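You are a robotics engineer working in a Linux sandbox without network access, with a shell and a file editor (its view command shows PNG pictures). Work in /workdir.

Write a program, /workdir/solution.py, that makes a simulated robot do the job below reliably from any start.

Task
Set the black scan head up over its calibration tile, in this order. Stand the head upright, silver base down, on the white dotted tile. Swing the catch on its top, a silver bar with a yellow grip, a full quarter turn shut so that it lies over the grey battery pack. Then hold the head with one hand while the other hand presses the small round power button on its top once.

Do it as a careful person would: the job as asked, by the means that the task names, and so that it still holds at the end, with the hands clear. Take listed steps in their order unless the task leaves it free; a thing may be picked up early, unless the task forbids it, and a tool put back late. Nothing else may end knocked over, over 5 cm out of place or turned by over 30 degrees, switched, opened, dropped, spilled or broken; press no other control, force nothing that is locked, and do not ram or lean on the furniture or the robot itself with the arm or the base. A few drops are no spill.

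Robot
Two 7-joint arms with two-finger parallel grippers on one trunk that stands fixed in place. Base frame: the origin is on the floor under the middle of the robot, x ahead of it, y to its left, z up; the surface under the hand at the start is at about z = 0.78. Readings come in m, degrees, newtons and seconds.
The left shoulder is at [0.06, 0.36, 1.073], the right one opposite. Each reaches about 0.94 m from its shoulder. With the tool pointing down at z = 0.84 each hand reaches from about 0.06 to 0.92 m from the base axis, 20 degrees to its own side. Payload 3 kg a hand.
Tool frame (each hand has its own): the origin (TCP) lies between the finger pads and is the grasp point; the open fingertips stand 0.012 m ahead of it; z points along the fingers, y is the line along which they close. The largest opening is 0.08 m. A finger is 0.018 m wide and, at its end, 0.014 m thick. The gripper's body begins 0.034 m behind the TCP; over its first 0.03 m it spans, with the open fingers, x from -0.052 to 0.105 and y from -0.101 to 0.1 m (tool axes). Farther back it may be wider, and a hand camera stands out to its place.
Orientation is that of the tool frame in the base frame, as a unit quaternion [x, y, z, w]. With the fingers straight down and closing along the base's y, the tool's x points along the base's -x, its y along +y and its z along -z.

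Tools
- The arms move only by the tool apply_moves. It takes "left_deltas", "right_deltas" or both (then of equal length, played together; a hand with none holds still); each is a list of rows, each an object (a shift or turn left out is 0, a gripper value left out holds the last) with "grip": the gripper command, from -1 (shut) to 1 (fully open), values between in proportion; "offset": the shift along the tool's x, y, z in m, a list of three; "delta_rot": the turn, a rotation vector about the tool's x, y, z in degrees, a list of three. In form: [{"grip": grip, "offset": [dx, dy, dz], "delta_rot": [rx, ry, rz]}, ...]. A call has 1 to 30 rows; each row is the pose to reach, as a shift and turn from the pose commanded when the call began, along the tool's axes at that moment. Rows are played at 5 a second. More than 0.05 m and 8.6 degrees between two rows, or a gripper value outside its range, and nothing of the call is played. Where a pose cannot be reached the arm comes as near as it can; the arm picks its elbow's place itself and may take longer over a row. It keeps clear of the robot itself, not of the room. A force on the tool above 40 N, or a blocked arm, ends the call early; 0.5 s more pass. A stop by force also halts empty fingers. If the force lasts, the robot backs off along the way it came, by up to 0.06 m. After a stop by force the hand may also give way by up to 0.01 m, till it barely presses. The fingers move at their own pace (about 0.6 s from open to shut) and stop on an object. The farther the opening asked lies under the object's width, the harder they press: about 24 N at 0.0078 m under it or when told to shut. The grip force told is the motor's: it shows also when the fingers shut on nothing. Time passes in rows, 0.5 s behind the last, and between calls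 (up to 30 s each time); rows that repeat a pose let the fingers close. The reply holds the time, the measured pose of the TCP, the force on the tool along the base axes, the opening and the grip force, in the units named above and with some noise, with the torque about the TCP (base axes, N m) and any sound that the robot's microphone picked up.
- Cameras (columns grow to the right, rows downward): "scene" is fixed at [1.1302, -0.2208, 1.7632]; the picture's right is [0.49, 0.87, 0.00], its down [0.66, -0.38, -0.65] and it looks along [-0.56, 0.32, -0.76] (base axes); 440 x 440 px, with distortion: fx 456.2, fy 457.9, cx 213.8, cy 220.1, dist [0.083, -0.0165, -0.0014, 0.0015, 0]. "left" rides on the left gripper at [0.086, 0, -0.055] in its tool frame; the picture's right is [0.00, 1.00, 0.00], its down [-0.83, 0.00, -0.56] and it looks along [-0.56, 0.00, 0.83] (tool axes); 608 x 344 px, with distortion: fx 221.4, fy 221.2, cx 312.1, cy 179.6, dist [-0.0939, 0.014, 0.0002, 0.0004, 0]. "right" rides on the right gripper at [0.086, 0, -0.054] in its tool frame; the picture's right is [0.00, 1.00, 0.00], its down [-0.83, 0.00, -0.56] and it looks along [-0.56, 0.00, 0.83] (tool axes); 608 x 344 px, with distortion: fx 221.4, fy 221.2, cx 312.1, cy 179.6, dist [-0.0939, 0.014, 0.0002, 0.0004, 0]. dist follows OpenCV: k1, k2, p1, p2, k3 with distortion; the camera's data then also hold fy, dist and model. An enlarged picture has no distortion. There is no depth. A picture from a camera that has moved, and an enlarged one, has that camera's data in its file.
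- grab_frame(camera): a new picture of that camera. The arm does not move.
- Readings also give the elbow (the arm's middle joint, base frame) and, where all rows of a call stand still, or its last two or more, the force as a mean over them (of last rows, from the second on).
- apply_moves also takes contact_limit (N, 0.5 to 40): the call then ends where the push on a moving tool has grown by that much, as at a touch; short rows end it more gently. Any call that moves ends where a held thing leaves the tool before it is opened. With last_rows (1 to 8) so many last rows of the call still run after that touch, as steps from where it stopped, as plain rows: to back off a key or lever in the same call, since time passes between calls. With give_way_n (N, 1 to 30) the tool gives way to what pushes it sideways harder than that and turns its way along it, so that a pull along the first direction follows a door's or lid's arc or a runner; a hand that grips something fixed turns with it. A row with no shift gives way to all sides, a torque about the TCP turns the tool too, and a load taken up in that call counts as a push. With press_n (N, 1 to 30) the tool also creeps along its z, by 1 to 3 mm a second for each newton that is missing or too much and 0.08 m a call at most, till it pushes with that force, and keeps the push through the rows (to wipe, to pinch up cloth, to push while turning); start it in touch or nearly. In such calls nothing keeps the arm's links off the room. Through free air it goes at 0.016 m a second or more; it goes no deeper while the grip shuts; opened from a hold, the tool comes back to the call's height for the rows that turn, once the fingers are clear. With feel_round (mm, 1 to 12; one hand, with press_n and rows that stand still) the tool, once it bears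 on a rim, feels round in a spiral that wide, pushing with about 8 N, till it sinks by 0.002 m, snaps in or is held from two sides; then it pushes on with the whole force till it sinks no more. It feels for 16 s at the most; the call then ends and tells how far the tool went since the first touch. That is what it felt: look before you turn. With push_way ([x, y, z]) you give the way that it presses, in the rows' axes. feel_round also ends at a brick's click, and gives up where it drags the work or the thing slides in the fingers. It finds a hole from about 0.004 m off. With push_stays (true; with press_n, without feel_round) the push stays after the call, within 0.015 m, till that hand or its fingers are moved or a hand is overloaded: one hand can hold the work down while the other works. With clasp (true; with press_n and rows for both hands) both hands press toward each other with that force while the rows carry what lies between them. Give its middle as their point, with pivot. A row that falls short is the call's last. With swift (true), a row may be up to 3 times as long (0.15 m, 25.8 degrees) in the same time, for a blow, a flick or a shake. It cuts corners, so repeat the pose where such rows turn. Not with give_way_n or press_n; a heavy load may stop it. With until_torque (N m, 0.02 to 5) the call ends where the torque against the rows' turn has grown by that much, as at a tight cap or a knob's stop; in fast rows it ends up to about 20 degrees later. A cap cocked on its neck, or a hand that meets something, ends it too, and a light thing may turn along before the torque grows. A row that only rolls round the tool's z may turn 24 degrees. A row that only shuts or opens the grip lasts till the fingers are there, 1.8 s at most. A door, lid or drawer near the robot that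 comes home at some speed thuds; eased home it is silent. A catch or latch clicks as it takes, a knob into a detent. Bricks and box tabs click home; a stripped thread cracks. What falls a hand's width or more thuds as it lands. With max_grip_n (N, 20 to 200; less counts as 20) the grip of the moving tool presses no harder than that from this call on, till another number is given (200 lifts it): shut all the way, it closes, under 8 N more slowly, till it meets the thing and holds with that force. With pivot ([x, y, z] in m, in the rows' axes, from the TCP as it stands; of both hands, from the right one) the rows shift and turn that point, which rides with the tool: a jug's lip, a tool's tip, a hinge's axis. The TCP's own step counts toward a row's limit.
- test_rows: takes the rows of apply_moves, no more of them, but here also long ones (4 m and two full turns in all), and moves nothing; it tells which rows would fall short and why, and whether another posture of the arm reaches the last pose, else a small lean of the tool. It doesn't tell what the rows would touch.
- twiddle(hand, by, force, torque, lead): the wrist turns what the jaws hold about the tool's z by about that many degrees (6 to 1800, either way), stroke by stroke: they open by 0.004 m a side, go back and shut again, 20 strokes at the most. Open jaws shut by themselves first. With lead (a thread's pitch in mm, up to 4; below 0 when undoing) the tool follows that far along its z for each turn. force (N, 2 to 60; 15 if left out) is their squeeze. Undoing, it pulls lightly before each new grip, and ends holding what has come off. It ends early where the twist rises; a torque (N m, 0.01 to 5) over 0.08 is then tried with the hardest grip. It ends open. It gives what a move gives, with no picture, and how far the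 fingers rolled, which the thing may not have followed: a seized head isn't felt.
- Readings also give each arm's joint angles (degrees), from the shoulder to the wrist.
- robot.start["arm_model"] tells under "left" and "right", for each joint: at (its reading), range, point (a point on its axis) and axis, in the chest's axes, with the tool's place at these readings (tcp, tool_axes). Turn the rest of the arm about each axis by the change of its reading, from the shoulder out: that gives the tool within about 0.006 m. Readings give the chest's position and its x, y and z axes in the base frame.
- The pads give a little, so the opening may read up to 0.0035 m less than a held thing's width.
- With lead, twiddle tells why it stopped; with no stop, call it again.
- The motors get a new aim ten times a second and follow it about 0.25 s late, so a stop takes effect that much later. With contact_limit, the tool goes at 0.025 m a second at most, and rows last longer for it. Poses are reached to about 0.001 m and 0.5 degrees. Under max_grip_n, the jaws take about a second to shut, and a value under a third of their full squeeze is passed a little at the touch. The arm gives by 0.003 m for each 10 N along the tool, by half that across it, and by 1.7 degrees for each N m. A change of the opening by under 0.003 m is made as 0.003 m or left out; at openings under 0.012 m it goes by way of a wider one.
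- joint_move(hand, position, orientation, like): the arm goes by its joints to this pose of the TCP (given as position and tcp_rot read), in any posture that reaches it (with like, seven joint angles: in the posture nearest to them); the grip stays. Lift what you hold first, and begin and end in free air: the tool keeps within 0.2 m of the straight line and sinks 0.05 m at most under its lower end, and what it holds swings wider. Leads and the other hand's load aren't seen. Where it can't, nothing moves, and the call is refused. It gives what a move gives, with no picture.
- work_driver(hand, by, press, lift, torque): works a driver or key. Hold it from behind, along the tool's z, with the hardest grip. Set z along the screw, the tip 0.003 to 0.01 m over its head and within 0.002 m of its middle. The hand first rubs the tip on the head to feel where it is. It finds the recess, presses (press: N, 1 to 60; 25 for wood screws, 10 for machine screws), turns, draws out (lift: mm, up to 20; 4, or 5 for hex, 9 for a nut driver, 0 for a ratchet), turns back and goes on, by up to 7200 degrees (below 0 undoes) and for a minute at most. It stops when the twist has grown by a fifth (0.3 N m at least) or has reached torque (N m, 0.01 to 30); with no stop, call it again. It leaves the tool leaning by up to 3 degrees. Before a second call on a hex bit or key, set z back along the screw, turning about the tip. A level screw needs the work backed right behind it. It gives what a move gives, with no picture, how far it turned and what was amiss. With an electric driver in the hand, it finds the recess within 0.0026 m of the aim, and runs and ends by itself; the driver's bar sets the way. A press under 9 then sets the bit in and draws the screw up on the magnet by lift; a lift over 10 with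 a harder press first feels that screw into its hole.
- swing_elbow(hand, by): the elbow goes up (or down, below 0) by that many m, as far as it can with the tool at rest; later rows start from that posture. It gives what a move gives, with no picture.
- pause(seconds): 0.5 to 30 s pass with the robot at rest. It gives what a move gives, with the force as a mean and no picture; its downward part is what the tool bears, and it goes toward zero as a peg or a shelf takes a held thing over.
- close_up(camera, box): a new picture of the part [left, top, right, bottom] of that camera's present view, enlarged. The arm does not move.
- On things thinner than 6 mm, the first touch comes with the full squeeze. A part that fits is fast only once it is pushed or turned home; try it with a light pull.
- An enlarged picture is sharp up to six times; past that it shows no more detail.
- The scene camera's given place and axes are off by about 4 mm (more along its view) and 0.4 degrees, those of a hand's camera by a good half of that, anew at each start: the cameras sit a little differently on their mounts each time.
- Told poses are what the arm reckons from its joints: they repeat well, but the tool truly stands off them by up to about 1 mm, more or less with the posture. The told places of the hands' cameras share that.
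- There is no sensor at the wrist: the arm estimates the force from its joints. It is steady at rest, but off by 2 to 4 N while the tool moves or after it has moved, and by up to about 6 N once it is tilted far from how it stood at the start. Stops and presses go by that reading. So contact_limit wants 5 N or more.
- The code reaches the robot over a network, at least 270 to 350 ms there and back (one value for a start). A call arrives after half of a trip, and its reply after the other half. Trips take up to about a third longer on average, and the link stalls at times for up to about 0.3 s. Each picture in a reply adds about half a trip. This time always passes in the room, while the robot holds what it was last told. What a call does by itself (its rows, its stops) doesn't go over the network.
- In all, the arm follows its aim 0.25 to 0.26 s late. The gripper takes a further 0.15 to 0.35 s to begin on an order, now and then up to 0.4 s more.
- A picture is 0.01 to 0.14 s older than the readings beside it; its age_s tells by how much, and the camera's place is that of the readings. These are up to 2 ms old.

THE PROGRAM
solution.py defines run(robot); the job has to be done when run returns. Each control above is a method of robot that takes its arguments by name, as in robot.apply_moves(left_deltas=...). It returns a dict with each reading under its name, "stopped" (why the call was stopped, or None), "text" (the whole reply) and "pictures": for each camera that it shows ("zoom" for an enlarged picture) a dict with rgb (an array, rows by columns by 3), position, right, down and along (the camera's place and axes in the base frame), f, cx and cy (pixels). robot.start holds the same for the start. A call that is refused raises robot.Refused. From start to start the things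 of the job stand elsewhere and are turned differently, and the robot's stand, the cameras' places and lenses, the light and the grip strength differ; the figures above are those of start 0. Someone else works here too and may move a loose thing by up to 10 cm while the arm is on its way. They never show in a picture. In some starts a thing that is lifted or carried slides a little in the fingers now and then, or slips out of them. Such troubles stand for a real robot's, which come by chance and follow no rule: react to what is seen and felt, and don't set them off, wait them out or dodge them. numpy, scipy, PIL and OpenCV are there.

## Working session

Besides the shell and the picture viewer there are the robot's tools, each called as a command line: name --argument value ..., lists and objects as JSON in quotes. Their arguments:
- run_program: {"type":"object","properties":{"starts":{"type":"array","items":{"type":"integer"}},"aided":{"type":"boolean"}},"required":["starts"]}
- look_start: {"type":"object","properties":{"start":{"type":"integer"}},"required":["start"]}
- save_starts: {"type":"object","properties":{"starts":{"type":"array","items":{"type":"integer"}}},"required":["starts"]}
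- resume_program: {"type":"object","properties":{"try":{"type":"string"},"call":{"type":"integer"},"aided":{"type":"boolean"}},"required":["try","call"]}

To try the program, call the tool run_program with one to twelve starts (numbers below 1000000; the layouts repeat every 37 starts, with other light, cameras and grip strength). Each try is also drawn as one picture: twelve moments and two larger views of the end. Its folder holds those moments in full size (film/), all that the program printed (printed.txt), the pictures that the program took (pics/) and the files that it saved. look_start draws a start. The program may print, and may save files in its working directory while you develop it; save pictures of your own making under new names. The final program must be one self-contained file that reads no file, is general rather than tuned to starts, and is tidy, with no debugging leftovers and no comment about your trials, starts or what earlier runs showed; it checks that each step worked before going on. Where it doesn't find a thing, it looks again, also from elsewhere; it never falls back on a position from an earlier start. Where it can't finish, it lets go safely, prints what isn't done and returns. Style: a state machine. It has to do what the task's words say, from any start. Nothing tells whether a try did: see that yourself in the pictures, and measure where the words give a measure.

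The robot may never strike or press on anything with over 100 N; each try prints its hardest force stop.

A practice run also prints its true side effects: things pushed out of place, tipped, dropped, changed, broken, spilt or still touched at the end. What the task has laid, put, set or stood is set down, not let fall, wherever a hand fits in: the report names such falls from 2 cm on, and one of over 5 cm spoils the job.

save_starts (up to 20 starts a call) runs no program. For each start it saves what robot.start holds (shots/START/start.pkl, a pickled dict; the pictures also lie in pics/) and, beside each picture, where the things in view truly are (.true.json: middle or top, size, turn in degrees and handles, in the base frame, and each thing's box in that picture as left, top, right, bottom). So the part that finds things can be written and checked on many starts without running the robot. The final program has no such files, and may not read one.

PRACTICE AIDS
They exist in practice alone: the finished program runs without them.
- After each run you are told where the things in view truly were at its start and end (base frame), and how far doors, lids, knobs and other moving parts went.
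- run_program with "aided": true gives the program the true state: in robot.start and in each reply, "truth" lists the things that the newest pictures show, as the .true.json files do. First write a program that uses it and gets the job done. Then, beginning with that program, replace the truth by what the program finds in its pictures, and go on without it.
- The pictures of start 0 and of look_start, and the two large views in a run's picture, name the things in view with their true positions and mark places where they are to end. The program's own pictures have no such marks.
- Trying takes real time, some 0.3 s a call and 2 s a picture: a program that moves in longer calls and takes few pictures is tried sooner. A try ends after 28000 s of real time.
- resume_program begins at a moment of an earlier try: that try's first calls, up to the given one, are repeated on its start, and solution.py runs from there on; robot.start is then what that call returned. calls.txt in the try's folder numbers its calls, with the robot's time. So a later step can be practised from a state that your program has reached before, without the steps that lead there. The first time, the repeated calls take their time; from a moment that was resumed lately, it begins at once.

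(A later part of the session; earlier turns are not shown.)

```bash
cd /workdir; ls; ls src dev; cat src/a_base.py
```

```text
dev
pics
runs
shots
solution.py
src
start0
dev:
base.py
cat.py
ex1.py
ex2.py
ex3.py
ex4.py
ex5.py
ex6.py
ex7.py
ex8.py
l0.png
ortho.py
s0.png
s1.png
s2.png
sheet.py
summ.py
t_coarse.py
v.png
v1.py
v2.py
v3.py

src:
a_base.py
b_vision.py
"""Stand the scan head on its tile, shut the pack catch, hold the head and press its power button.

Lengths are in metres and angles in degrees; poses are 4 x 4 matrices in the base frame.

The head's frame lies under the middle of its foot, x toward the button end and z up. The tile's
frame lies under its middle. The last step needs both hands at the tile, so a tile that only one
hand reaches is first drawn closer and at the end slid home again with the head standing on it.
"""
from dataclasses import dataclass, field

import cv2
import numpy as np
from scipy import ndimage
from scipy.spatial.transform import Rotation

MM = 0.001
BENCH_Z = 0.78
TILE_HEIGHT = 16 * MM
TILE_HALF = 50 * MM
BODY_WIDTH = 72 * MM
PIVOT = np.array([4, 0, 0]) * MM
BUTTON = np.array([51, 19, 144]) * MM
HANDS = ("left", "right")


class Trouble(Exception):
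    """A step did not work; the job goes on from what can be seen."""


# ---------------------------------------------------------------- poses

def pose(position=(0, 0, 0), rotation=np.eye(3)):
    matrix = np.eye(4)
    matrix[:3, :3], matrix[:3, 3] = rotation, position
    return matrix


def level(x=0.0, y=0.0, z=0.0, yaw=0.0):
    """An upright pose."""
    c, s = np.cos(np.radians(yaw)), np.sin(np.radians(yaw))
    return np.array([[c, -s, 0, x], [s, c, 0, y], [0, 0, 1, z], [0, 0, 0, 1.0]])


def tool(position, heading, pitch, camera_up):
    """A tool pose whose fingers point along `heading`, `pitch` below the level, jaws side by side."""
    z = unit(heading) * np.cos(np.radians(pitch)) - [0, 0, np.sin(np.radians(pitch))]
    y = unit(heading + (-90 if camera_up else 90))
    return pose(position, np.column_stack([np.cross(y, z), y, z]))


def unit(heading):
    return np.array([np.cos(np.radians(heading)), np.sin(np.radians(heading)), 0.0])


def wrap(angle, period=360):
    return (angle + period / 2) % period - period / 2


def bearing(vector):
    return np.degrees(np.arctan2(vector[1], vector[0]))


def yaw_of(frame):
    return bearing(frame[:3, 0])


def tilt_of(frame):
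    return np.degrees(np.arccos(np.clip(frame[2, 2], -1, 1)))


def apart(a, b):
    """The distance between two poses over the bench."""
    return float(np.linalg.norm(a[:2, 3] - b[:2, 3]))


def moved(frame, shift):
    return pose(frame[:3, 3] + shift, frame[:3, :3])


def raised(frame, height):
    return moved(frame, [0, 0, height])


def placed(frame, points):
    return np.asarray(points) @ frame[:3, :3].T + frame[:3, 3]


def inverse(frame):
    return np.linalg.inv(frame)


def glide(start, end, turn=None):
    """Upright poses along the straight line from start to end, turning by `turn` on the way."""
    turn = wrap(yaw_of(end) - yaw_of(start)) if turn is None else turn
    count = int(max(apart(start, end) / 0.06, abs(turn) / 20)) + 2
    return [level(*(start[:3, 3] * (1 - s) + end[:3, 3] * s), yaw_of(start) + turn * s)
            for s in np.linspace(0, 1, count)]


def in_steps(start, poses, step, turn_step):
    """The way from start through poses, cut into steps that are no longer than given."""
    steps = []
    for end in poses:
        shift = end[:3, 3] - start[:3, 3]
        turn = Rotation.from_matrix(start[:3, :3].T @ end[:3, :3]).as_rotvec()
        count = max(1, int(np.ceil(max(np.linalg.norm(shift) / step,
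                                       np.degrees(np.linalg.norm(turn)) / turn_step))))
        for s in np.arange(1, count + 1) / count:
            steps.append(pose(start[:3, 3] + shift * s,
                              start[:3, :3] @ Rotation.from_rotvec(turn * s).as_matrix()))
        start = end
    return steps


def grid(*axes):
    """All combinations of the given coordinates in mm, as points in m."""
    return np.stack(np.meshgrid(*axes, indexing="ij"), -1).reshape(-1, len(axes)) * MM
```

```bash
cd /workdir; cat src/b_vision.py; cat dev/t_coarse.py; cat dev/base.py
```

```text
# ---------------------------------------------------------------- the look of the head and the tile

def rectangle_edges(x0, x1, y0, y1, z, bright_inside):
    """Points on a level rectangle (mm), each with the direction in which it gets darker."""
    xs, ys = np.arange(x0 + 2, x1 - 1, 2.0), np.arange(y0 + 2, y1 - 1, 2.0)
    sides = [(grid(xs, y0, z), -90), (grid(xs, y1, z), 90), (grid(x0, ys, z), 180), (grid(x1, ys, z), 0)]
    sign = 1 if bright_inside else -1
    return np.vstack([np.hstack([points, np.tile(sign * unit(out), (len(points), 1))])
                      for points, out in sides])


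def circle_edges(x, y, z, radius, bright_inside, count):
    out = np.array([unit(angle) for angle in np.arange(count) * 360 / count])
    return np.hstack([(np.array([x, y, z]) + out * radius) * MM, out if bright_inside else -out])


LABEL_CENTRE = np.array([-38.2, 0, 176]) * MM
LABEL_EDGES = rectangle_edges(-61.4, -15.0, -15.2, 15.2, 176, True)
HEAD_EDGES = np.vstack([LABEL_EDGES, rectangle_edges(13.7, 70, -24.3, -2.6, 142.2, False),
                        circle_edges(5.2, 18, 142.5, 2.8, True, 8), circle_edges(5.2, 27, 142.5, 2.8, True, 8)])
HEAD_WHITE = grid(np.arange(-56, -19, 6), np.arange(-11, 12, 5.5), 176)
HEAD_DARK = np.vstack([grid(np.arange(-60, -14, 7), [-19.5, 19.5], 176), grid([-65, -11], [-12, 0, 12], 176),
                       grid(np.arange(20, 69, 8), [-30, 2, 32], 142), grid([22, 32, 66], [10, 18, 25], 142),
                       grid(np.arange(-66, -10, 9), [-32, 32], 140)])
HEAD_CYAN = grid(np.arange(19, 66, 3), [-15, -12], 142)
HEAD_YELLOW = grid([2, 6], [-2, 2], 197)
HEAD_BOXES = np.array([[[-30, -30, 0], [30, 30, 21]], [[-70, -52, 21], [78, 52, 60]],
                       [[-74, -36, 60], [74, 36, 141]], [[-68, -22, 141], [-5, 22, 175]]]) * MM
CATCH_BOXES = np.array([[[-50, -5, 177], [7, 5, 181]], [[-19, -4.5, 181], [7, 4.5, 197]]]) * MM
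GRIP_TOP = grid(np.arange(-17, 6, 2), [-2, 0, 2], 197)
GRIP_EDGES = np.vstack([rectangle_edges(-19, 7, -4.5, 4.5, 196, True)])

TILE_DOTS = grid(np.arange(-36, 37, 12), np.arange(-23, 38, 12), 16)
TILE_RIM = rectangle_edges(-49.3, 49.3, -49.3, 49.3, 16, True)[::2]
TILE_EDGES = np.vstack([circle_edges(*dot / MM, 2.3, False, 4) for dot in TILE_DOTS])


def catch_frame(head, angle):
    """The frame of the catch, which lies along -x when shut (0) and along -y when open (90)."""
    return head @ level(*PIVOT, angle)


def tile_picture(cell, blur):
    """The tile seen from above on a greyer ground, rows along y."""
    y, x = np.mgrid[-72:72.1:0.5, -72:72.1:0.5]
    picture = np.where(np.maximum(abs(x), abs(y)) < 49.5, 1.0, 0.7)
    for dot in TILE_DOTS / MM:
        picture[np.hypot(x - dot[0], y - dot[1]) < 2.3] = 0.15
    picture[(abs(x) < 38) & (abs(y + 39.5) < 2.5)] = 0.65
    picture = ndimage.gaussian_filter(picture, blur / MM / 0.5)
    every = round(cell / MM / 0.5)
    first = (len(picture) // 2) % every
    return picture[first::every, first::every].astype(np.float32)


def hidden(points, eye, frame, boxes):
    """Which points the boxes (corners in the given frame) hide from the eye."""
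    start = placed(inverse(frame), points)[:, None]
    ray = placed(inverse(frame), eye) - start + 1e-9
    first, second = (boxes[:, 0] - start) / ray, (boxes[:, 1] - start) / ray
    enter, leave = np.minimum(first, second).max(-1), np.maximum(first, second).min(-1)
    return ((leave > np.maximum(enter, 0)) & (enter < 1)).any(-1)


# ---------------------------------------------------------------- pictures

class View:
    """A picture with its camera."""

    def __init__(self, picture):
        self.data = picture
        self.eye = np.asarray(picture["position"], float)
        self.axes = np.array([picture["right"], picture["down"], picture["along"]], float)
        self.rgb = picture["rgb"].astype(np.float32)
        self.grey = self.rgb.mean(-1)
        self.height, self.width = self.grey.shape

    def project(self, points):
        """Columns and rows of base-frame points; far outside for points that are out of sight."""
        local = (points - self.eye) @ self.axes.T
        depth = np.maximum(local[..., 2], 1e-3)
        x, y = local[..., 0] / depth, local[..., 1] / depth
        r2 = x * x + y * y
        k1, k2, p1, p2, k3 = self.data.get("dist", np.zeros(5))
        bend = np.minimum(r2, 4.0)
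        scale = 1 + bend * (k1 + bend * (k2 + bend * k3))
        x, y = (x * scale + 2 * p1 * x * y + p2 * (bend + 2 * x * x),
                y * scale + 2 * p2 * x * y + p1 * (bend + 2 * y * y))
        pixels = np.stack([self.data["cx"] + self.data["f"] * x,
                           self.data["cy"] + self.data.get("fy", self.data["f"]) * y], -1) - 0.5
        return np.where((r2 < 4)[..., None] & (local[..., 2:] > 1e-3), pixels, -1e4)

    def shows(self, points, border=1):
        pixels = self.project(points)
        return ((pixels >= border) & (pixels < np.array([self.width, self.height]) - 1 - border)).all(-1)

    def sample(self, image, points):
        """The image's values at an array of rows of points; NaN outside the picture."""
        return cv2.remap(image, self.project(points).astype(np.float32), None, cv2.INTER_LINEAR,
                         borderValue=(np.nan,) * 4)

    def grain(self, point):
        """How many metres a pixel covers at a point."""
        return max((point - self.eye) @ self.axes[2], 0.02) / self.data["f"]

    def box(self, point, radius):
        """The part of the picture round a point, or None if the point is out of sight."""
        if not self.shows(point, 3):
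            return None
        half = max(radius / self.grain(point), self.height / 12) * np.array([self.width / self.height, 1])
        size = np.array([self.width, self.height])
        half = np.minimum(half, size / 2)
        middle = np.clip(self.project(point), half, size - half)
        return [int(round(v)) for v in (*(middle - half), *(middle + half))]


def plane(centre, radius, cell, z):
    """A level square of points, rows along y."""
    steps = np.arange(-round(radius / cell), round(radius / cell) + 1) * cell
    x, y = np.meshgrid(centre[0] + steps, centre[1] + steps)
    return np.stack([x, y, np.full_like(x, z)], -1)


def peaks(score, spacing, count):
    """Row and column of the highest local maxima."""
    rows, columns = np.nonzero((score == ndimage.maximum_filter(score, spacing)) & (score > 0))
    return [(rows[i], columns[i]) for i in np.argsort(-score[rows, columns])[:count]]


def guess_heads(view, centre, radius, z):
    """Likely poses of a head whose foot stands at height z, as (score, pose), the best first."""
    cell = 3 * MM
    points = plane(centre, radius, cell, z + LABEL_CENTRE[2])
    smooth = cv2.GaussianBlur(view.rgb, (0, 0), max(0.5, 0.8 * MM / view.grain(points.mean((0, 1)))))
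    light = np.log(smooth.mean(-1) + 10)
    flat = view.sample(light, points)
    flat[np.isnan(flat)] = light.mean()
    spots = cv2.GaussianBlur(flat, (0, 0), 3) - cv2.GaussianBlur(flat, (0, 0), 7)
    turns = np.array([level(yaw=yaw)[:3, :3] for yaw in range(0, 360, 6)])
    shifts = grid([-3, 0, 3], [-3, 0, 3], 0)
    parts = [HEAD_WHITE, HEAD_DARK, HEAD_CYAN, HEAD_YELLOW]
    offsets = np.einsum("tij,pj->tpi", turns, np.vstack(parts) - LABEL_CENTRE)
    offsets = (offsets[:, None] + shifts[None, :, None]).reshape(len(turns) * len(shifts), -1, 3)
    guesses = []
    for row, column in peaks(spots, 9, 25):
        colours = view.sample(smooth, points[row, column] + offsets) + 10
        white, dark, cyan, yellow = np.split(colours, np.cumsum([len(part) for part in parts[:-1]]), 1)
        paper = np.nan_to_num(white, nan=10).mean(1)[:, None]
        dark, cyan, yellow = (np.nan_to_num(part / paper, nan=0.6) for part in (dark, cyan, yellow))
        evenness = np.nan_to_num(white / paper).mean(-1).std(1)
        score = (1 - np.minimum(dark.mean(-1), 1.2).mean(1) - evenness
                 + np.clip(2 * (cyan[..., 1:].min(-1) - cyan[..., 0]).mean(1), -0.1, 0.3)
                 + np.clip(0.5 * (yellow[..., :2].min(-1) - yellow[..., 2]).mean(1), -0.1, 0.2))
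        best = np.argmax(score)
        turn, shift = turns[best // len(shifts)], shifts[best % len(shifts)]
        guesses.append((score[best], pose(points[row, column] + shift - turn @ LABEL_CENTRE, turn)))
    return sorted(guesses, key=lambda guess: -guess[0])


def guess_tiles(view, centre, radius, fine):
    """Likely poses of the tile, as (score, pose), the best first. A fine search needs a close-up."""
    cell, blur, half, turns = ((1.5 * MM, 1.2 * MM, 33, np.arange(0, 360, 4)) if fine else
                               (3 * MM, 2.4 * MM, 20, np.arange(0, 360, 10)))
    points = plane(centre, radius + half * cell, cell, BENCH_Z + TILE_HEIGHT)
    smooth = cv2.GaussianBlur(view.grey, (0, 0), max(0.4, 0.5 * cell / view.grain(points.mean((0, 1)))))
    flat = view.sample(smooth, points)
    flat[np.isnan(flat)] = smooth.mean()
    model = tile_picture(cell, blur)

    def detail(image):
        return image / (cv2.GaussianBlur(image, (0, 0), 6) + 1e-3) if fine else image

    middle = len(model) // 2
    window = slice(middle - half, middle + half + 1)
    flat = detail(flat)
    scores = np.array([cv2.matchTemplate(
        flat + np.indices(flat.shape).sum(0).astype(np.float32) % 2 * 0.01 * flat.mean(),
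        cv2.warpAffine(detail(model), cv2.getRotationMatrix2D((middle, middle), -float(turn), 1), model.shape,
                       borderMode=cv2.BORDER_REPLICATE)[window, window], cv2.TM_CCOEFF_NORMED)
        for turn in turns])
    best = scores.max(0)
    return [(best[row, column], level(*points[row + half, column + half, :2], BENCH_Z,
                                      turns[np.argmax(scores[:, row, column])]))
            for row, column in peaks(best, 21, 6)]


def nudge(values):
    """A small change of pose: three shifts and a rotation vector in radians."""
    return pose(values[:3], Rotation.from_rotvec(values[3:]).as_matrix())


def fit_edges(view, edges, frame, freedom, widths, image=None):
    """Move a model so that its edges lie on the picture's.

    `freedom` tells how far the six parts of the pose may be expected to be off; the edges are
    sought within each of `widths` in turn. Gives the pose and the share of edges that were found.
    """
    image = np.log(view.grey + 10) if image is None else image
    points, normals = edges[:, :3], edges[:, 3:]
    grain = view.grain(placed(frame, points.mean(0)))
    change, found = np.zeros(6), np.zeros(len(edges), bool)
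    for width in widths:
        now = frame @ nudge(change)
        width = max(width, 2 * grain)
        smooth = cv2.GaussianBlur(image, (0, 0), max(0.7, width / 6 / grain))
        offsets = np.linspace(-width, width, 25)
        profiles = view.sample(smooth, placed(now, points[:, None] + normals[:, None] * offsets[:, None]))
        fall = np.nan_to_num(profiles[:, :-2] - profiles[:, 2:])
        peak = np.clip(np.argmax(fall * (1 - 0.4 * (offsets[1:-1] / width) ** 2), 1), 1, 21)
        before, top, after = (fall[np.arange(len(fall)), peak + k] for k in (-1, 0, 1))
        finer = np.clip(0.5 * (after - before) / np.maximum(2 * top - before - after, 1e-6), -1, 1)
        miss = offsets[peak + 1] + finer * width / 12
        strength = np.clip(top / 0.08, 0, 1) * (top >= np.maximum(before, after))
        seen = view.project(placed(now, points + normals * miss[:, None]))
        along = view.project(placed(now, points + np.cross(normals, [0, 0, 1]) * MM)) - view.project(placed(now, points))
        across = along[:, ::-1] * [1, -1] / (np.linalg.norm(along, axis=1, keepdims=True) + 1e-9)

        def errors(values):
            return ((view.project(placed(frame @ nudge(values), points)) - seen) * across).sum(1) * grain

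        for scale in (width, width / 3, width / 5):
            error = errors(change)
            slope = np.column_stack([(errors(change + step) - error) * 1e3 for step in np.diag(freedom) * 1e-3])
            weight = strength / (1 + (error / scale) ** 2) ** 2 / (1.5 * MM) ** 2
            change = change - freedom * np.linalg.solve(slope.T * weight @ slope + np.eye(6),
                                                        slope.T * weight @ error + change / freedom)
        found = (abs(errors(change)) < max(0.6 * MM, 0.7 * grain)) & (strength > 0.3)
    return frame @ nudge(change), found.mean() if len(found) else 0.0


FLAT = np.array([0.02, 0.02, 1e-5, 1e-5, 1e-5, 0.2])
FREE = np.array([0.02, 0.02, 0.02, 0.2, 0.2, 0.2])

import pickle,json,sys,time
exec(open('src/a_base.py').read()+open('src/b_vision.py').read())
def truth(i):
    T={}
    for c in ['scene','left','right']:
        for t in json.load(open(f'shots/{i}/pics/000_{c}.true.json'))['things']: T[t['name']]=t
    h=T['black scan head'];t=T['calibration tile']
    return level(*h['centre'][:2],.78,h['yaw'])@level(-.0025),level(*t['centre'][:2],.78,t['yaw'])
if __name__=='__main__':
  for i in sorted(map(int,__import__('os').listdir('shots'))):
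    s=pickle.load(open(f'shots/{i}/start.pkl','rb')); H,T=truth(i); out=[]; t0=time.time()
    for c in ('left','right','scene'):
        v=View(s['pictures'][c]); g=guess_heads(v,(0.65,0.2),0.75,.78)
        ok=[k for k,x in enumerate(g) if apart(x[1],H)<0.025 and abs(wrap(yaw_of(x[1])-yaw_of(H)))<15]
        bad=[x[0] for k,x in enumerate(g) if k not in ok]
        out.append('%5.2f/%5.2f'%(g[ok[0]][0] if ok else np.nan,bad[0]))
    out.append('|')
    for c in ('left','right','scene'):
        v=View(s['pictures'][c]); g=guess_tiles(v,(0.65,0.2),0.78,False)
        ok=[k for k,x in enumerate(g) if apart(x[1],T)<0.025]
        bad=[x[0] for k,x in enumerate(g) if k not in ok]
        out.append('%5.2f/%5.2f'%(g[ok[0]][0] if ok else np.nan,bad[0]))
    print(i,*out,'%.1f'%(time.time()-t0))
import numpy as np, pickle, time
from scipy.spatial.transform import Rotation as Rot, Slerp
from PIL import Image
def pose(r,h): return np.array(r[h+'_position']), Rot.from_quat(r[h+'_tcp_rot']).as_matrix()
def Rz(a): return Rot.from_euler('z',a,degrees=True).as_matrix()
def tool(az,pitch,flip=False):
    """fingers point toward azimuth az, pitch degrees below level; camera on top/near side"""
    a,p=np.radians([az,pitch])
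    z=np.array([np.cos(a)*np.cos(p),np.sin(a)*np.cos(p),-np.sin(p)])
    y=np.array([-np.sin(a),np.cos(a),0.])
    if not flip: y=-y
    return np.c_[np.cross(y,z),y,z]
class B:
    def __init__(s,robot):
        s.robot=robot; s.r=robot.start; s.cmd={h:pose(s.r,h) for h in('left','right')}; s.n=0
    def go(s,h,p,R,grip=None,step=0.04,rs=8,**kw):
        p0,R0=s.cmd[h]
        rv=Rot.from_matrix(R0.T@R).as_rotvec(degrees=True)
        n=int(max(1,np.ceil(np.linalg.norm(p-p0)/step),np.ceil(np.linalg.norm(rv)/rs)))
        P=[(p0+(p-p0)*k/n,R0@Rot.from_rotvec(rv*k/n,degrees=True).as_matrix()) for k in range(1,n+1)]
        return s.path(h,P,grip,**kw)
    def path(s,h,P,grip=None,**kw):
        for i in range(0,len(P),30):
            p0,R0=s.cmd[h]; rows=[]
            for p,R in P[i:i+30]:
                row={'offset':(R0.T@(p-p0)).tolist(),'delta_rot':Rot.from_matrix(R0.T@R).as_rotvec(degrees=True).tolist()}
                if grip is not None: row['grip']=grip
                rows.append(row)
            s.r=s.robot.apply_moves(**{h+'_deltas':rows},**kw)
            s.cmd[h]=(p,R)
            m=pose(s.r,h)
            if s.r['stopped'] or np.linalg.norm(m[0]-p)>0.01:
                s.cmd[h]=m; print('STOP',str(s.r['stopped'])[8:70],np.round(m[0]-p,4)); break
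        return s.r
    def jm(s,h,p,R,like=None):
        kw={} if like is None else {'like':[float(x) for x in like]}
        s.r=s.robot.joint_move(hand=h,position=[float(x) for x in p],orientation=Rot.from_matrix(R).as_quat().tolist(),**kw)
        s.cmd[h]=pose(s.r,h); return s.r
    def keep(s,name,r): pickle.dump(r,open(name+'.pkl','wb'))
```

```bash
cd /workdir; cat dev/ex8.py; echo ------; cat dev/ex7.py; echo -----; cat dev/ex6.py | head -60; ls runs; python3 -c "
import pickle
s=pickle.load(open('shots/0/start.pkl','rb'))
print(s.keys()); print(s['arm_model']); print({k:(v if k!='rgb' else v.shape) for k,v in s['pictures']['left'].items()})
"; cat shots/0/pics/000_scene.true.json | head -c 3000; nproc
```

```text
def run(robot):
    b=B(robot)
    def truth(cam='scene'):
        r=robot.grab_frame(camera=cam); return {t['name']:t for t in r['truth']}
    def rep(n,h):
        r=b.r; T=truth(); t=T.get('black scan head',{}); u=T.get('calibration tile',{})
        print(n,r['stopped'],'F',r[h+'_ft_force'],r[h+'_position'],r[h+'_opening'],t.get('centre'),t.get('yaw'),t.get('tilt'))
        b.keep(n,robot.grab_frame(camera=h))
    h='left'
    rep('a',h)
    b.path(h,[b.cmd[h]]*2,grip=1); rep('b',h)
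    p,R=b.cmd[h]
    for k in (1,2,3,4):
        b.go(h,p-R[:,2]*0.01*k,R); rep('c%d'%k,h)
------
def run(robot):
    b=B(robot)
    def truth(cam='scene'):
        r=robot.grab_frame(camera=cam); return {t['name']:t for t in r['truth']}
    T={t['name']:t for t in robot.start['truth']}
    c=np.array(T['black scan head']['centre']); yaw=T['black scan head']['yaw']; tc=np.array(T['calibration tile']['centre']); home=tc.copy()
    def H(x,y,z): return np.array([c[0],c[1],0.78])+Rz(yaw)@np.array([x-2,y,z])/1000
    sc=robot.start['pictures']['scene']
    def snap(n,X,w=0.18):
        d=X-sc['position']; u=sc['cx']+sc['f']*(d@sc['right'])/(d@sc['along']); v=sc['cy']+sc['f']*(d@sc['down'])/(d@sc['along'])
        w=w*sc['f']/(d@sc['along']); box=[int(max(0,u-w)),int(max(0,v-w)),int(min(440,u+w)),int(min(440,v+w))]
        r=robot.close_up(camera='scene',box=box); b.keep(n,r)
    def rep(n,h):
        r=b.r; T=truth(); t=T.get('black scan head',{}); u=T.get('calibration tile',{})
        print(n,'F',r[h+'_ft_force'],r[h+'_position'],t.get('centre'),t.get('yaw'),t.get('tilt'),'tile',u.get('centre'),u.get('yaw'))
    h='left'
    b.go('right',np.array([0.4,-0.5,1.25]),b.cmd['right'][1])
    R=tool(-13,62,False); p=tc+[0,0,0.03]
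    b.jm(h,p+[0,0,0.1],R); b.go(h,p,R,grip=0.3); rep('over',h)
    b.go(h,p-[0,0,0.02],R,step=0.002,contact_limit=7); rep('touch',h)
    way=(R.T@[0,0,-1.]).tolist()
    b.path(h,[b.cmd[h]]*4,press_n=15,push_way=way); rep('press',h); b.cmd[h]=pose(b.r,h)
    p=b.cmd[h][0]
    b.go(h,p+[-0.156,-0.087,0],Rz(20)@R,step=0.008,press_n=15,push_way=way); rep('drag',h); snap('s0',tc)
    b.cmd[h]=pose(b.r,h)
    b.go(h,b.cmd[h][0]+[0,0,0.25],b.cmd[h][1],grip=1)
    T=truth(); tc=np.array(T['calibration tile']['centre']); ty=T['calibration tile']['yaw']
    R=tool(yaw+180,65)
    p=H(15,0,126)
    b.jm(h,p-R[:,2]*0.12,R)
    b.keep('pre',robot.grab_frame(camera=h)); b.keep('prez',robot.close_up(camera=h,box=[170,200,450,344]))
    b.go(h,p,R,contact_limit=8); rep('at',h)
    b.path(h,[(p,R)]*2,grip=-1)
    b.go(h,p+[0,0,0.03],R,step=0.01); b.keep('held',robot.grab_frame(camera=h))
    R2=tool(ty+180,65); q=np.r_[tc[:2],0.796]+Rz(ty)@[0.015,-0.003,0.126]
    b.go(h,q+[0,0,0.014],R2,step=0.02); rep('over',h)
    b.go(h,q-[0,0,0.001],R2,step=0.002); rep('down',h)
    b.path(h,[b.cmd[h]]*2,grip=1)
    b.go(h,q-R2[:,2]*0.15,R2); rep('off',h)
    n=ty-90; R=tool(n,60,True); u=Rz(n)[:,0]
    p=np.r_[tc[:2],0.78+0.018]-u*(0.05+0.014+0.03)
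    b.jm(h,p-u*0.04+[0,0,0.2],R); b.go(h,p-u*0.04+[0,0,0.03],R,grip=0.5); b.go(h,p,R,contact_limit=8); rep('behind',h); snap('s1',p)
    b.go(h,p+u*0.032,R,step=0.004); rep('on',h); snap('s2',p)
    R2=tool(n-10,60,True); q=np.r_[home[:2],0.78+0.018]-Rz(n-10)[:,0]*0.063
    b.go(h,q,R2,step=0.008); rep('back',h); snap('s3',q)
    b.go(h,q-Rz(n-10)[:,0]*0.05+[0,0,0.02],R2); rep('end',h)
-----
def run(robot):
    b=B(robot)
    def truth(cam='scene'):
        r=robot.grab_frame(camera=cam); return {t['name']:t for t in r['truth']}
    def rep(n,h):
        r=b.r; T=truth(); t=T.get('black scan head',{}); u=T.get('calibration tile',{})
        print(n,'F',r[h+'_ft_force'],t.get('centre'),t.get('yaw'),t.get('tilt'),'tile',u.get('centre'),u.get('yaw'),T.get('pack catch lever',{}).get('now'))
    h='left'
    q,R=b.cmd[h]
    q=q-[0,0,0.005]; b.go(h,q,R,step=0.002); rep('full',h)
    b.go(h,q+[0.03,0,0],R,step=0.005); rep('slide',h)
    b.go(h,q,R,step=0.005); rep('slide',h)
    q=q-[0,0,0.004]; b.go(h,q,R,step=0.002); rep('more',h)
    b.go(h,q+[0.03,0,0],R,step=0.005); rep('slide',h)
    b.go(h,q,R,step=0.005); rep('slide',h)
    q=q+[0,0,0.005]; b.go(h,q,R,step=0.002)
    b.path(h,[(q,R)]*2,grip=1)
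    b.go(h,q-R[:,2]*0.12,R); rep('off',h)
    T=truth(); c=np.array(T['black scan head']['centre']); yaw=T['black scan head']['yaw']
    def H(x,y,z): return np.array([c[0],c[1],0.796])+Rz(yaw)@np.array([x-2,y,z])/1000
    piv=H(4,0,192)
    R=tool(yaw+90+180,90)
    p=H(4,-6,193); b.go(h,p+[0,0,0.06],R,grip=-0.2); print(b.r[h+'_joint angles']); b.go(h,p,R,contact_limit=8); rep('by',h)
    b.path(h,[(p,R)]*2,grip=-1,max_grip_n=20); rep('grip',h); print(b.r[h+'_opening'])
    for a in (20,45,70,85,90,95,100):
        b.go(h,piv+Rz(-a)@(p-piv),Rz(-a)@R,rs=4); rep(a,h); print(b.r[h+'_wrist_torque'],[l for l in b.r['text'].split(chr(10)) if 'ound' in l or 'heard' in l])
    b.path(h,[b.cmd[h]]*2,grip=-0.2)
    b.go(h,b.cmd[h][0]+[0,0,0.08],b.cmd[h][1]); rep('end',h)
003_start32
004_start26
004_start27
004_start30
004_start33
005_start34
006_start32
007_start34
008_start108
008_start71
009_start71
010_start37
011_start37
dict_keys(['stopped', 'text', 'clock', 'left_position', 'left_tcp_rot', 'left_ft_force', 'left_wrist_torque', 'left_opening', 'left_grip_force', 'left_joint angles', 'left_elbow', 'right_position', 'right_tcp_rot', 'right_ft_force', 'right_wrist_torque', 'right_opening', 'right_grip_force', 'right_joint angles', 'right_elbow', 'chest position', 'chest axes', 'pictures', 'arm_model'])
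{'left': {'at': [17.66, -9.84, 5.4, 100.21, 0.93, 89.58, 23.01], 'range': [[-164.0, 164.0], [-99.0, 99.0], [-164.0, 164.0], [6.0, 174.0], [-164.0, 164.0], [-33.0, 179.0], [-209.0, 119.0]], 'point': [[0.06, 0.36, 0.0], [0.06, 0.36, 0.0], [0.0085, 0.3764, 0.3114], [0.0833, 0.3444, 0.3254], [0.4369, 0.1931, 0.4051], [0.4369, 0.1931, 0.4051], [0.5179, 0.1588, 0.2981]], 'axis': [[0.0, 0.0, -1.0], [0.3033, 0.9529, 0.0], [0.1628, -0.0518, -0.9853], [0.3903, 0.9206, 0.0161], [-0.9207, 0.3902, 0.0072], [0.3902, 0.9207, -0.0002], [-0.0001, 0.0002, 1.0]], 'slides': [False, False, False, False, False, False, False], 'tcp': [0.5179, 0.1587, 0.1981], 'tool_axes': [[-1.0, -0.0008, -0.0001], [-0.0008, 1.0, -0.0002], [0.0001, -0.0002, -1.0]]}, 'right': {'at': [10.41, -13.47, 7.95, 108.45, 1.63, 84.94, 17.89], 'range': [[-164.0, 164.0], [-99.0, 99.0], [-164.0, 164.0], [6.0, 174.0], [-164.0, 164.0], [-33.0, 179.0], [-209.0, 119.0]], 'point': [[0.06, -0.36, 0.0], [0.06, -0.36, 0.0], [-0.0124, -0.3733, 0.3073], [0.0637, -0.3477, 0.3263], [0.4337, -0.2248, 0.3743], [0.4337, -0.2248, 0.3743], [0.5174, -0.198, 0.2673]], 'axis': [[0.0, 0.0, 1.0], [-0.1807, 0.9835, 0.0], [-0.229, -0.0421, 0.9725], [-0.3113, 0.9498, -0.0322], [0.9474, 0.3075, -0.0889], [-0.3091, 0.951, -0.0038], [0.0005, -0.0038, -1.0]], 'slides': [False, False, False, False, False, False, False], 'tcp': [0.5175, -0.1984, 0.1673], 'tool_axes': [[-1.0, -0.002, -0.0005], [-0.002, 1.0, -0.0038], [0.0005, -0.0038, -1.0]]}}
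{'position': array([0.4325, 0.1585, 1.3263]), 'right': array([-7.e-04,  1.e+00, -9.e-04]), 'down': array([0.8267, 0.0011, 0.5627]), 'along': array([ 5.627e-01, -4.000e-04, -8.267e-01]), 'f': 221.4, 'cx': 312.1, 'cy': 179.6, 'fy': 221.2, 'dist': array([-0.0939,  0.014 ,  0.0002,  0.0004,  0.    ]), 'model': 'radial', 'age_s': 0.024, 'rgb': (344, 608, 3)}
{"time_s": 0.0, "things": [{"name": "black scan head", "centre": [0.546, -0.068, 0.868], "size": [0.163, 0.108, 0.177], "yaw": 75.0, "tilt": 0, "foot_top_z": [0.78, 0.957], "box": [111, 244, 188, 316]}, {"name": "calibration tile", "centre": [0.876, 0.257, 0.788], "size": [0.1, 0.1, 0.016], "yaw": 77.0, "tilt": 0, "foot_top_z": [0.78, 0.796], "box": [314, 316, 377, 372]}, {"name": "pack catch lever", "centre": [0.558, -0.07, 0.964], "handles": [[0.549, -0.067, 0.969]], "moves": "turns", "axis": [0.0, 0.0, 1.0], "pivot": [0.546, -0.066, 0.959], "now": 90.0, "shut_open": [0.0, 90.0], "box": [142, 245, 151, 271]}, {"name": "scan head power button", "centre": [0.54, -0.016, 0.923], "handles": [[0.54, -0.016, 0.924]], "moves": "slides", "axis": [0.0, 0.0, -1.0], "now": -0.0, "shut_open": [0.0, 0.002], "box": [162, 248, 170, 254]}, {"name": "battery pack", "centre": [0.536, -0.104, 0.939], "size": [0.065, 0.046, 0.034], "yaw": 75.0, "tilt": 0, "foot_top_z": [0.922, 0.956], "box": [111, 247, 144, 275]}]}2
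```

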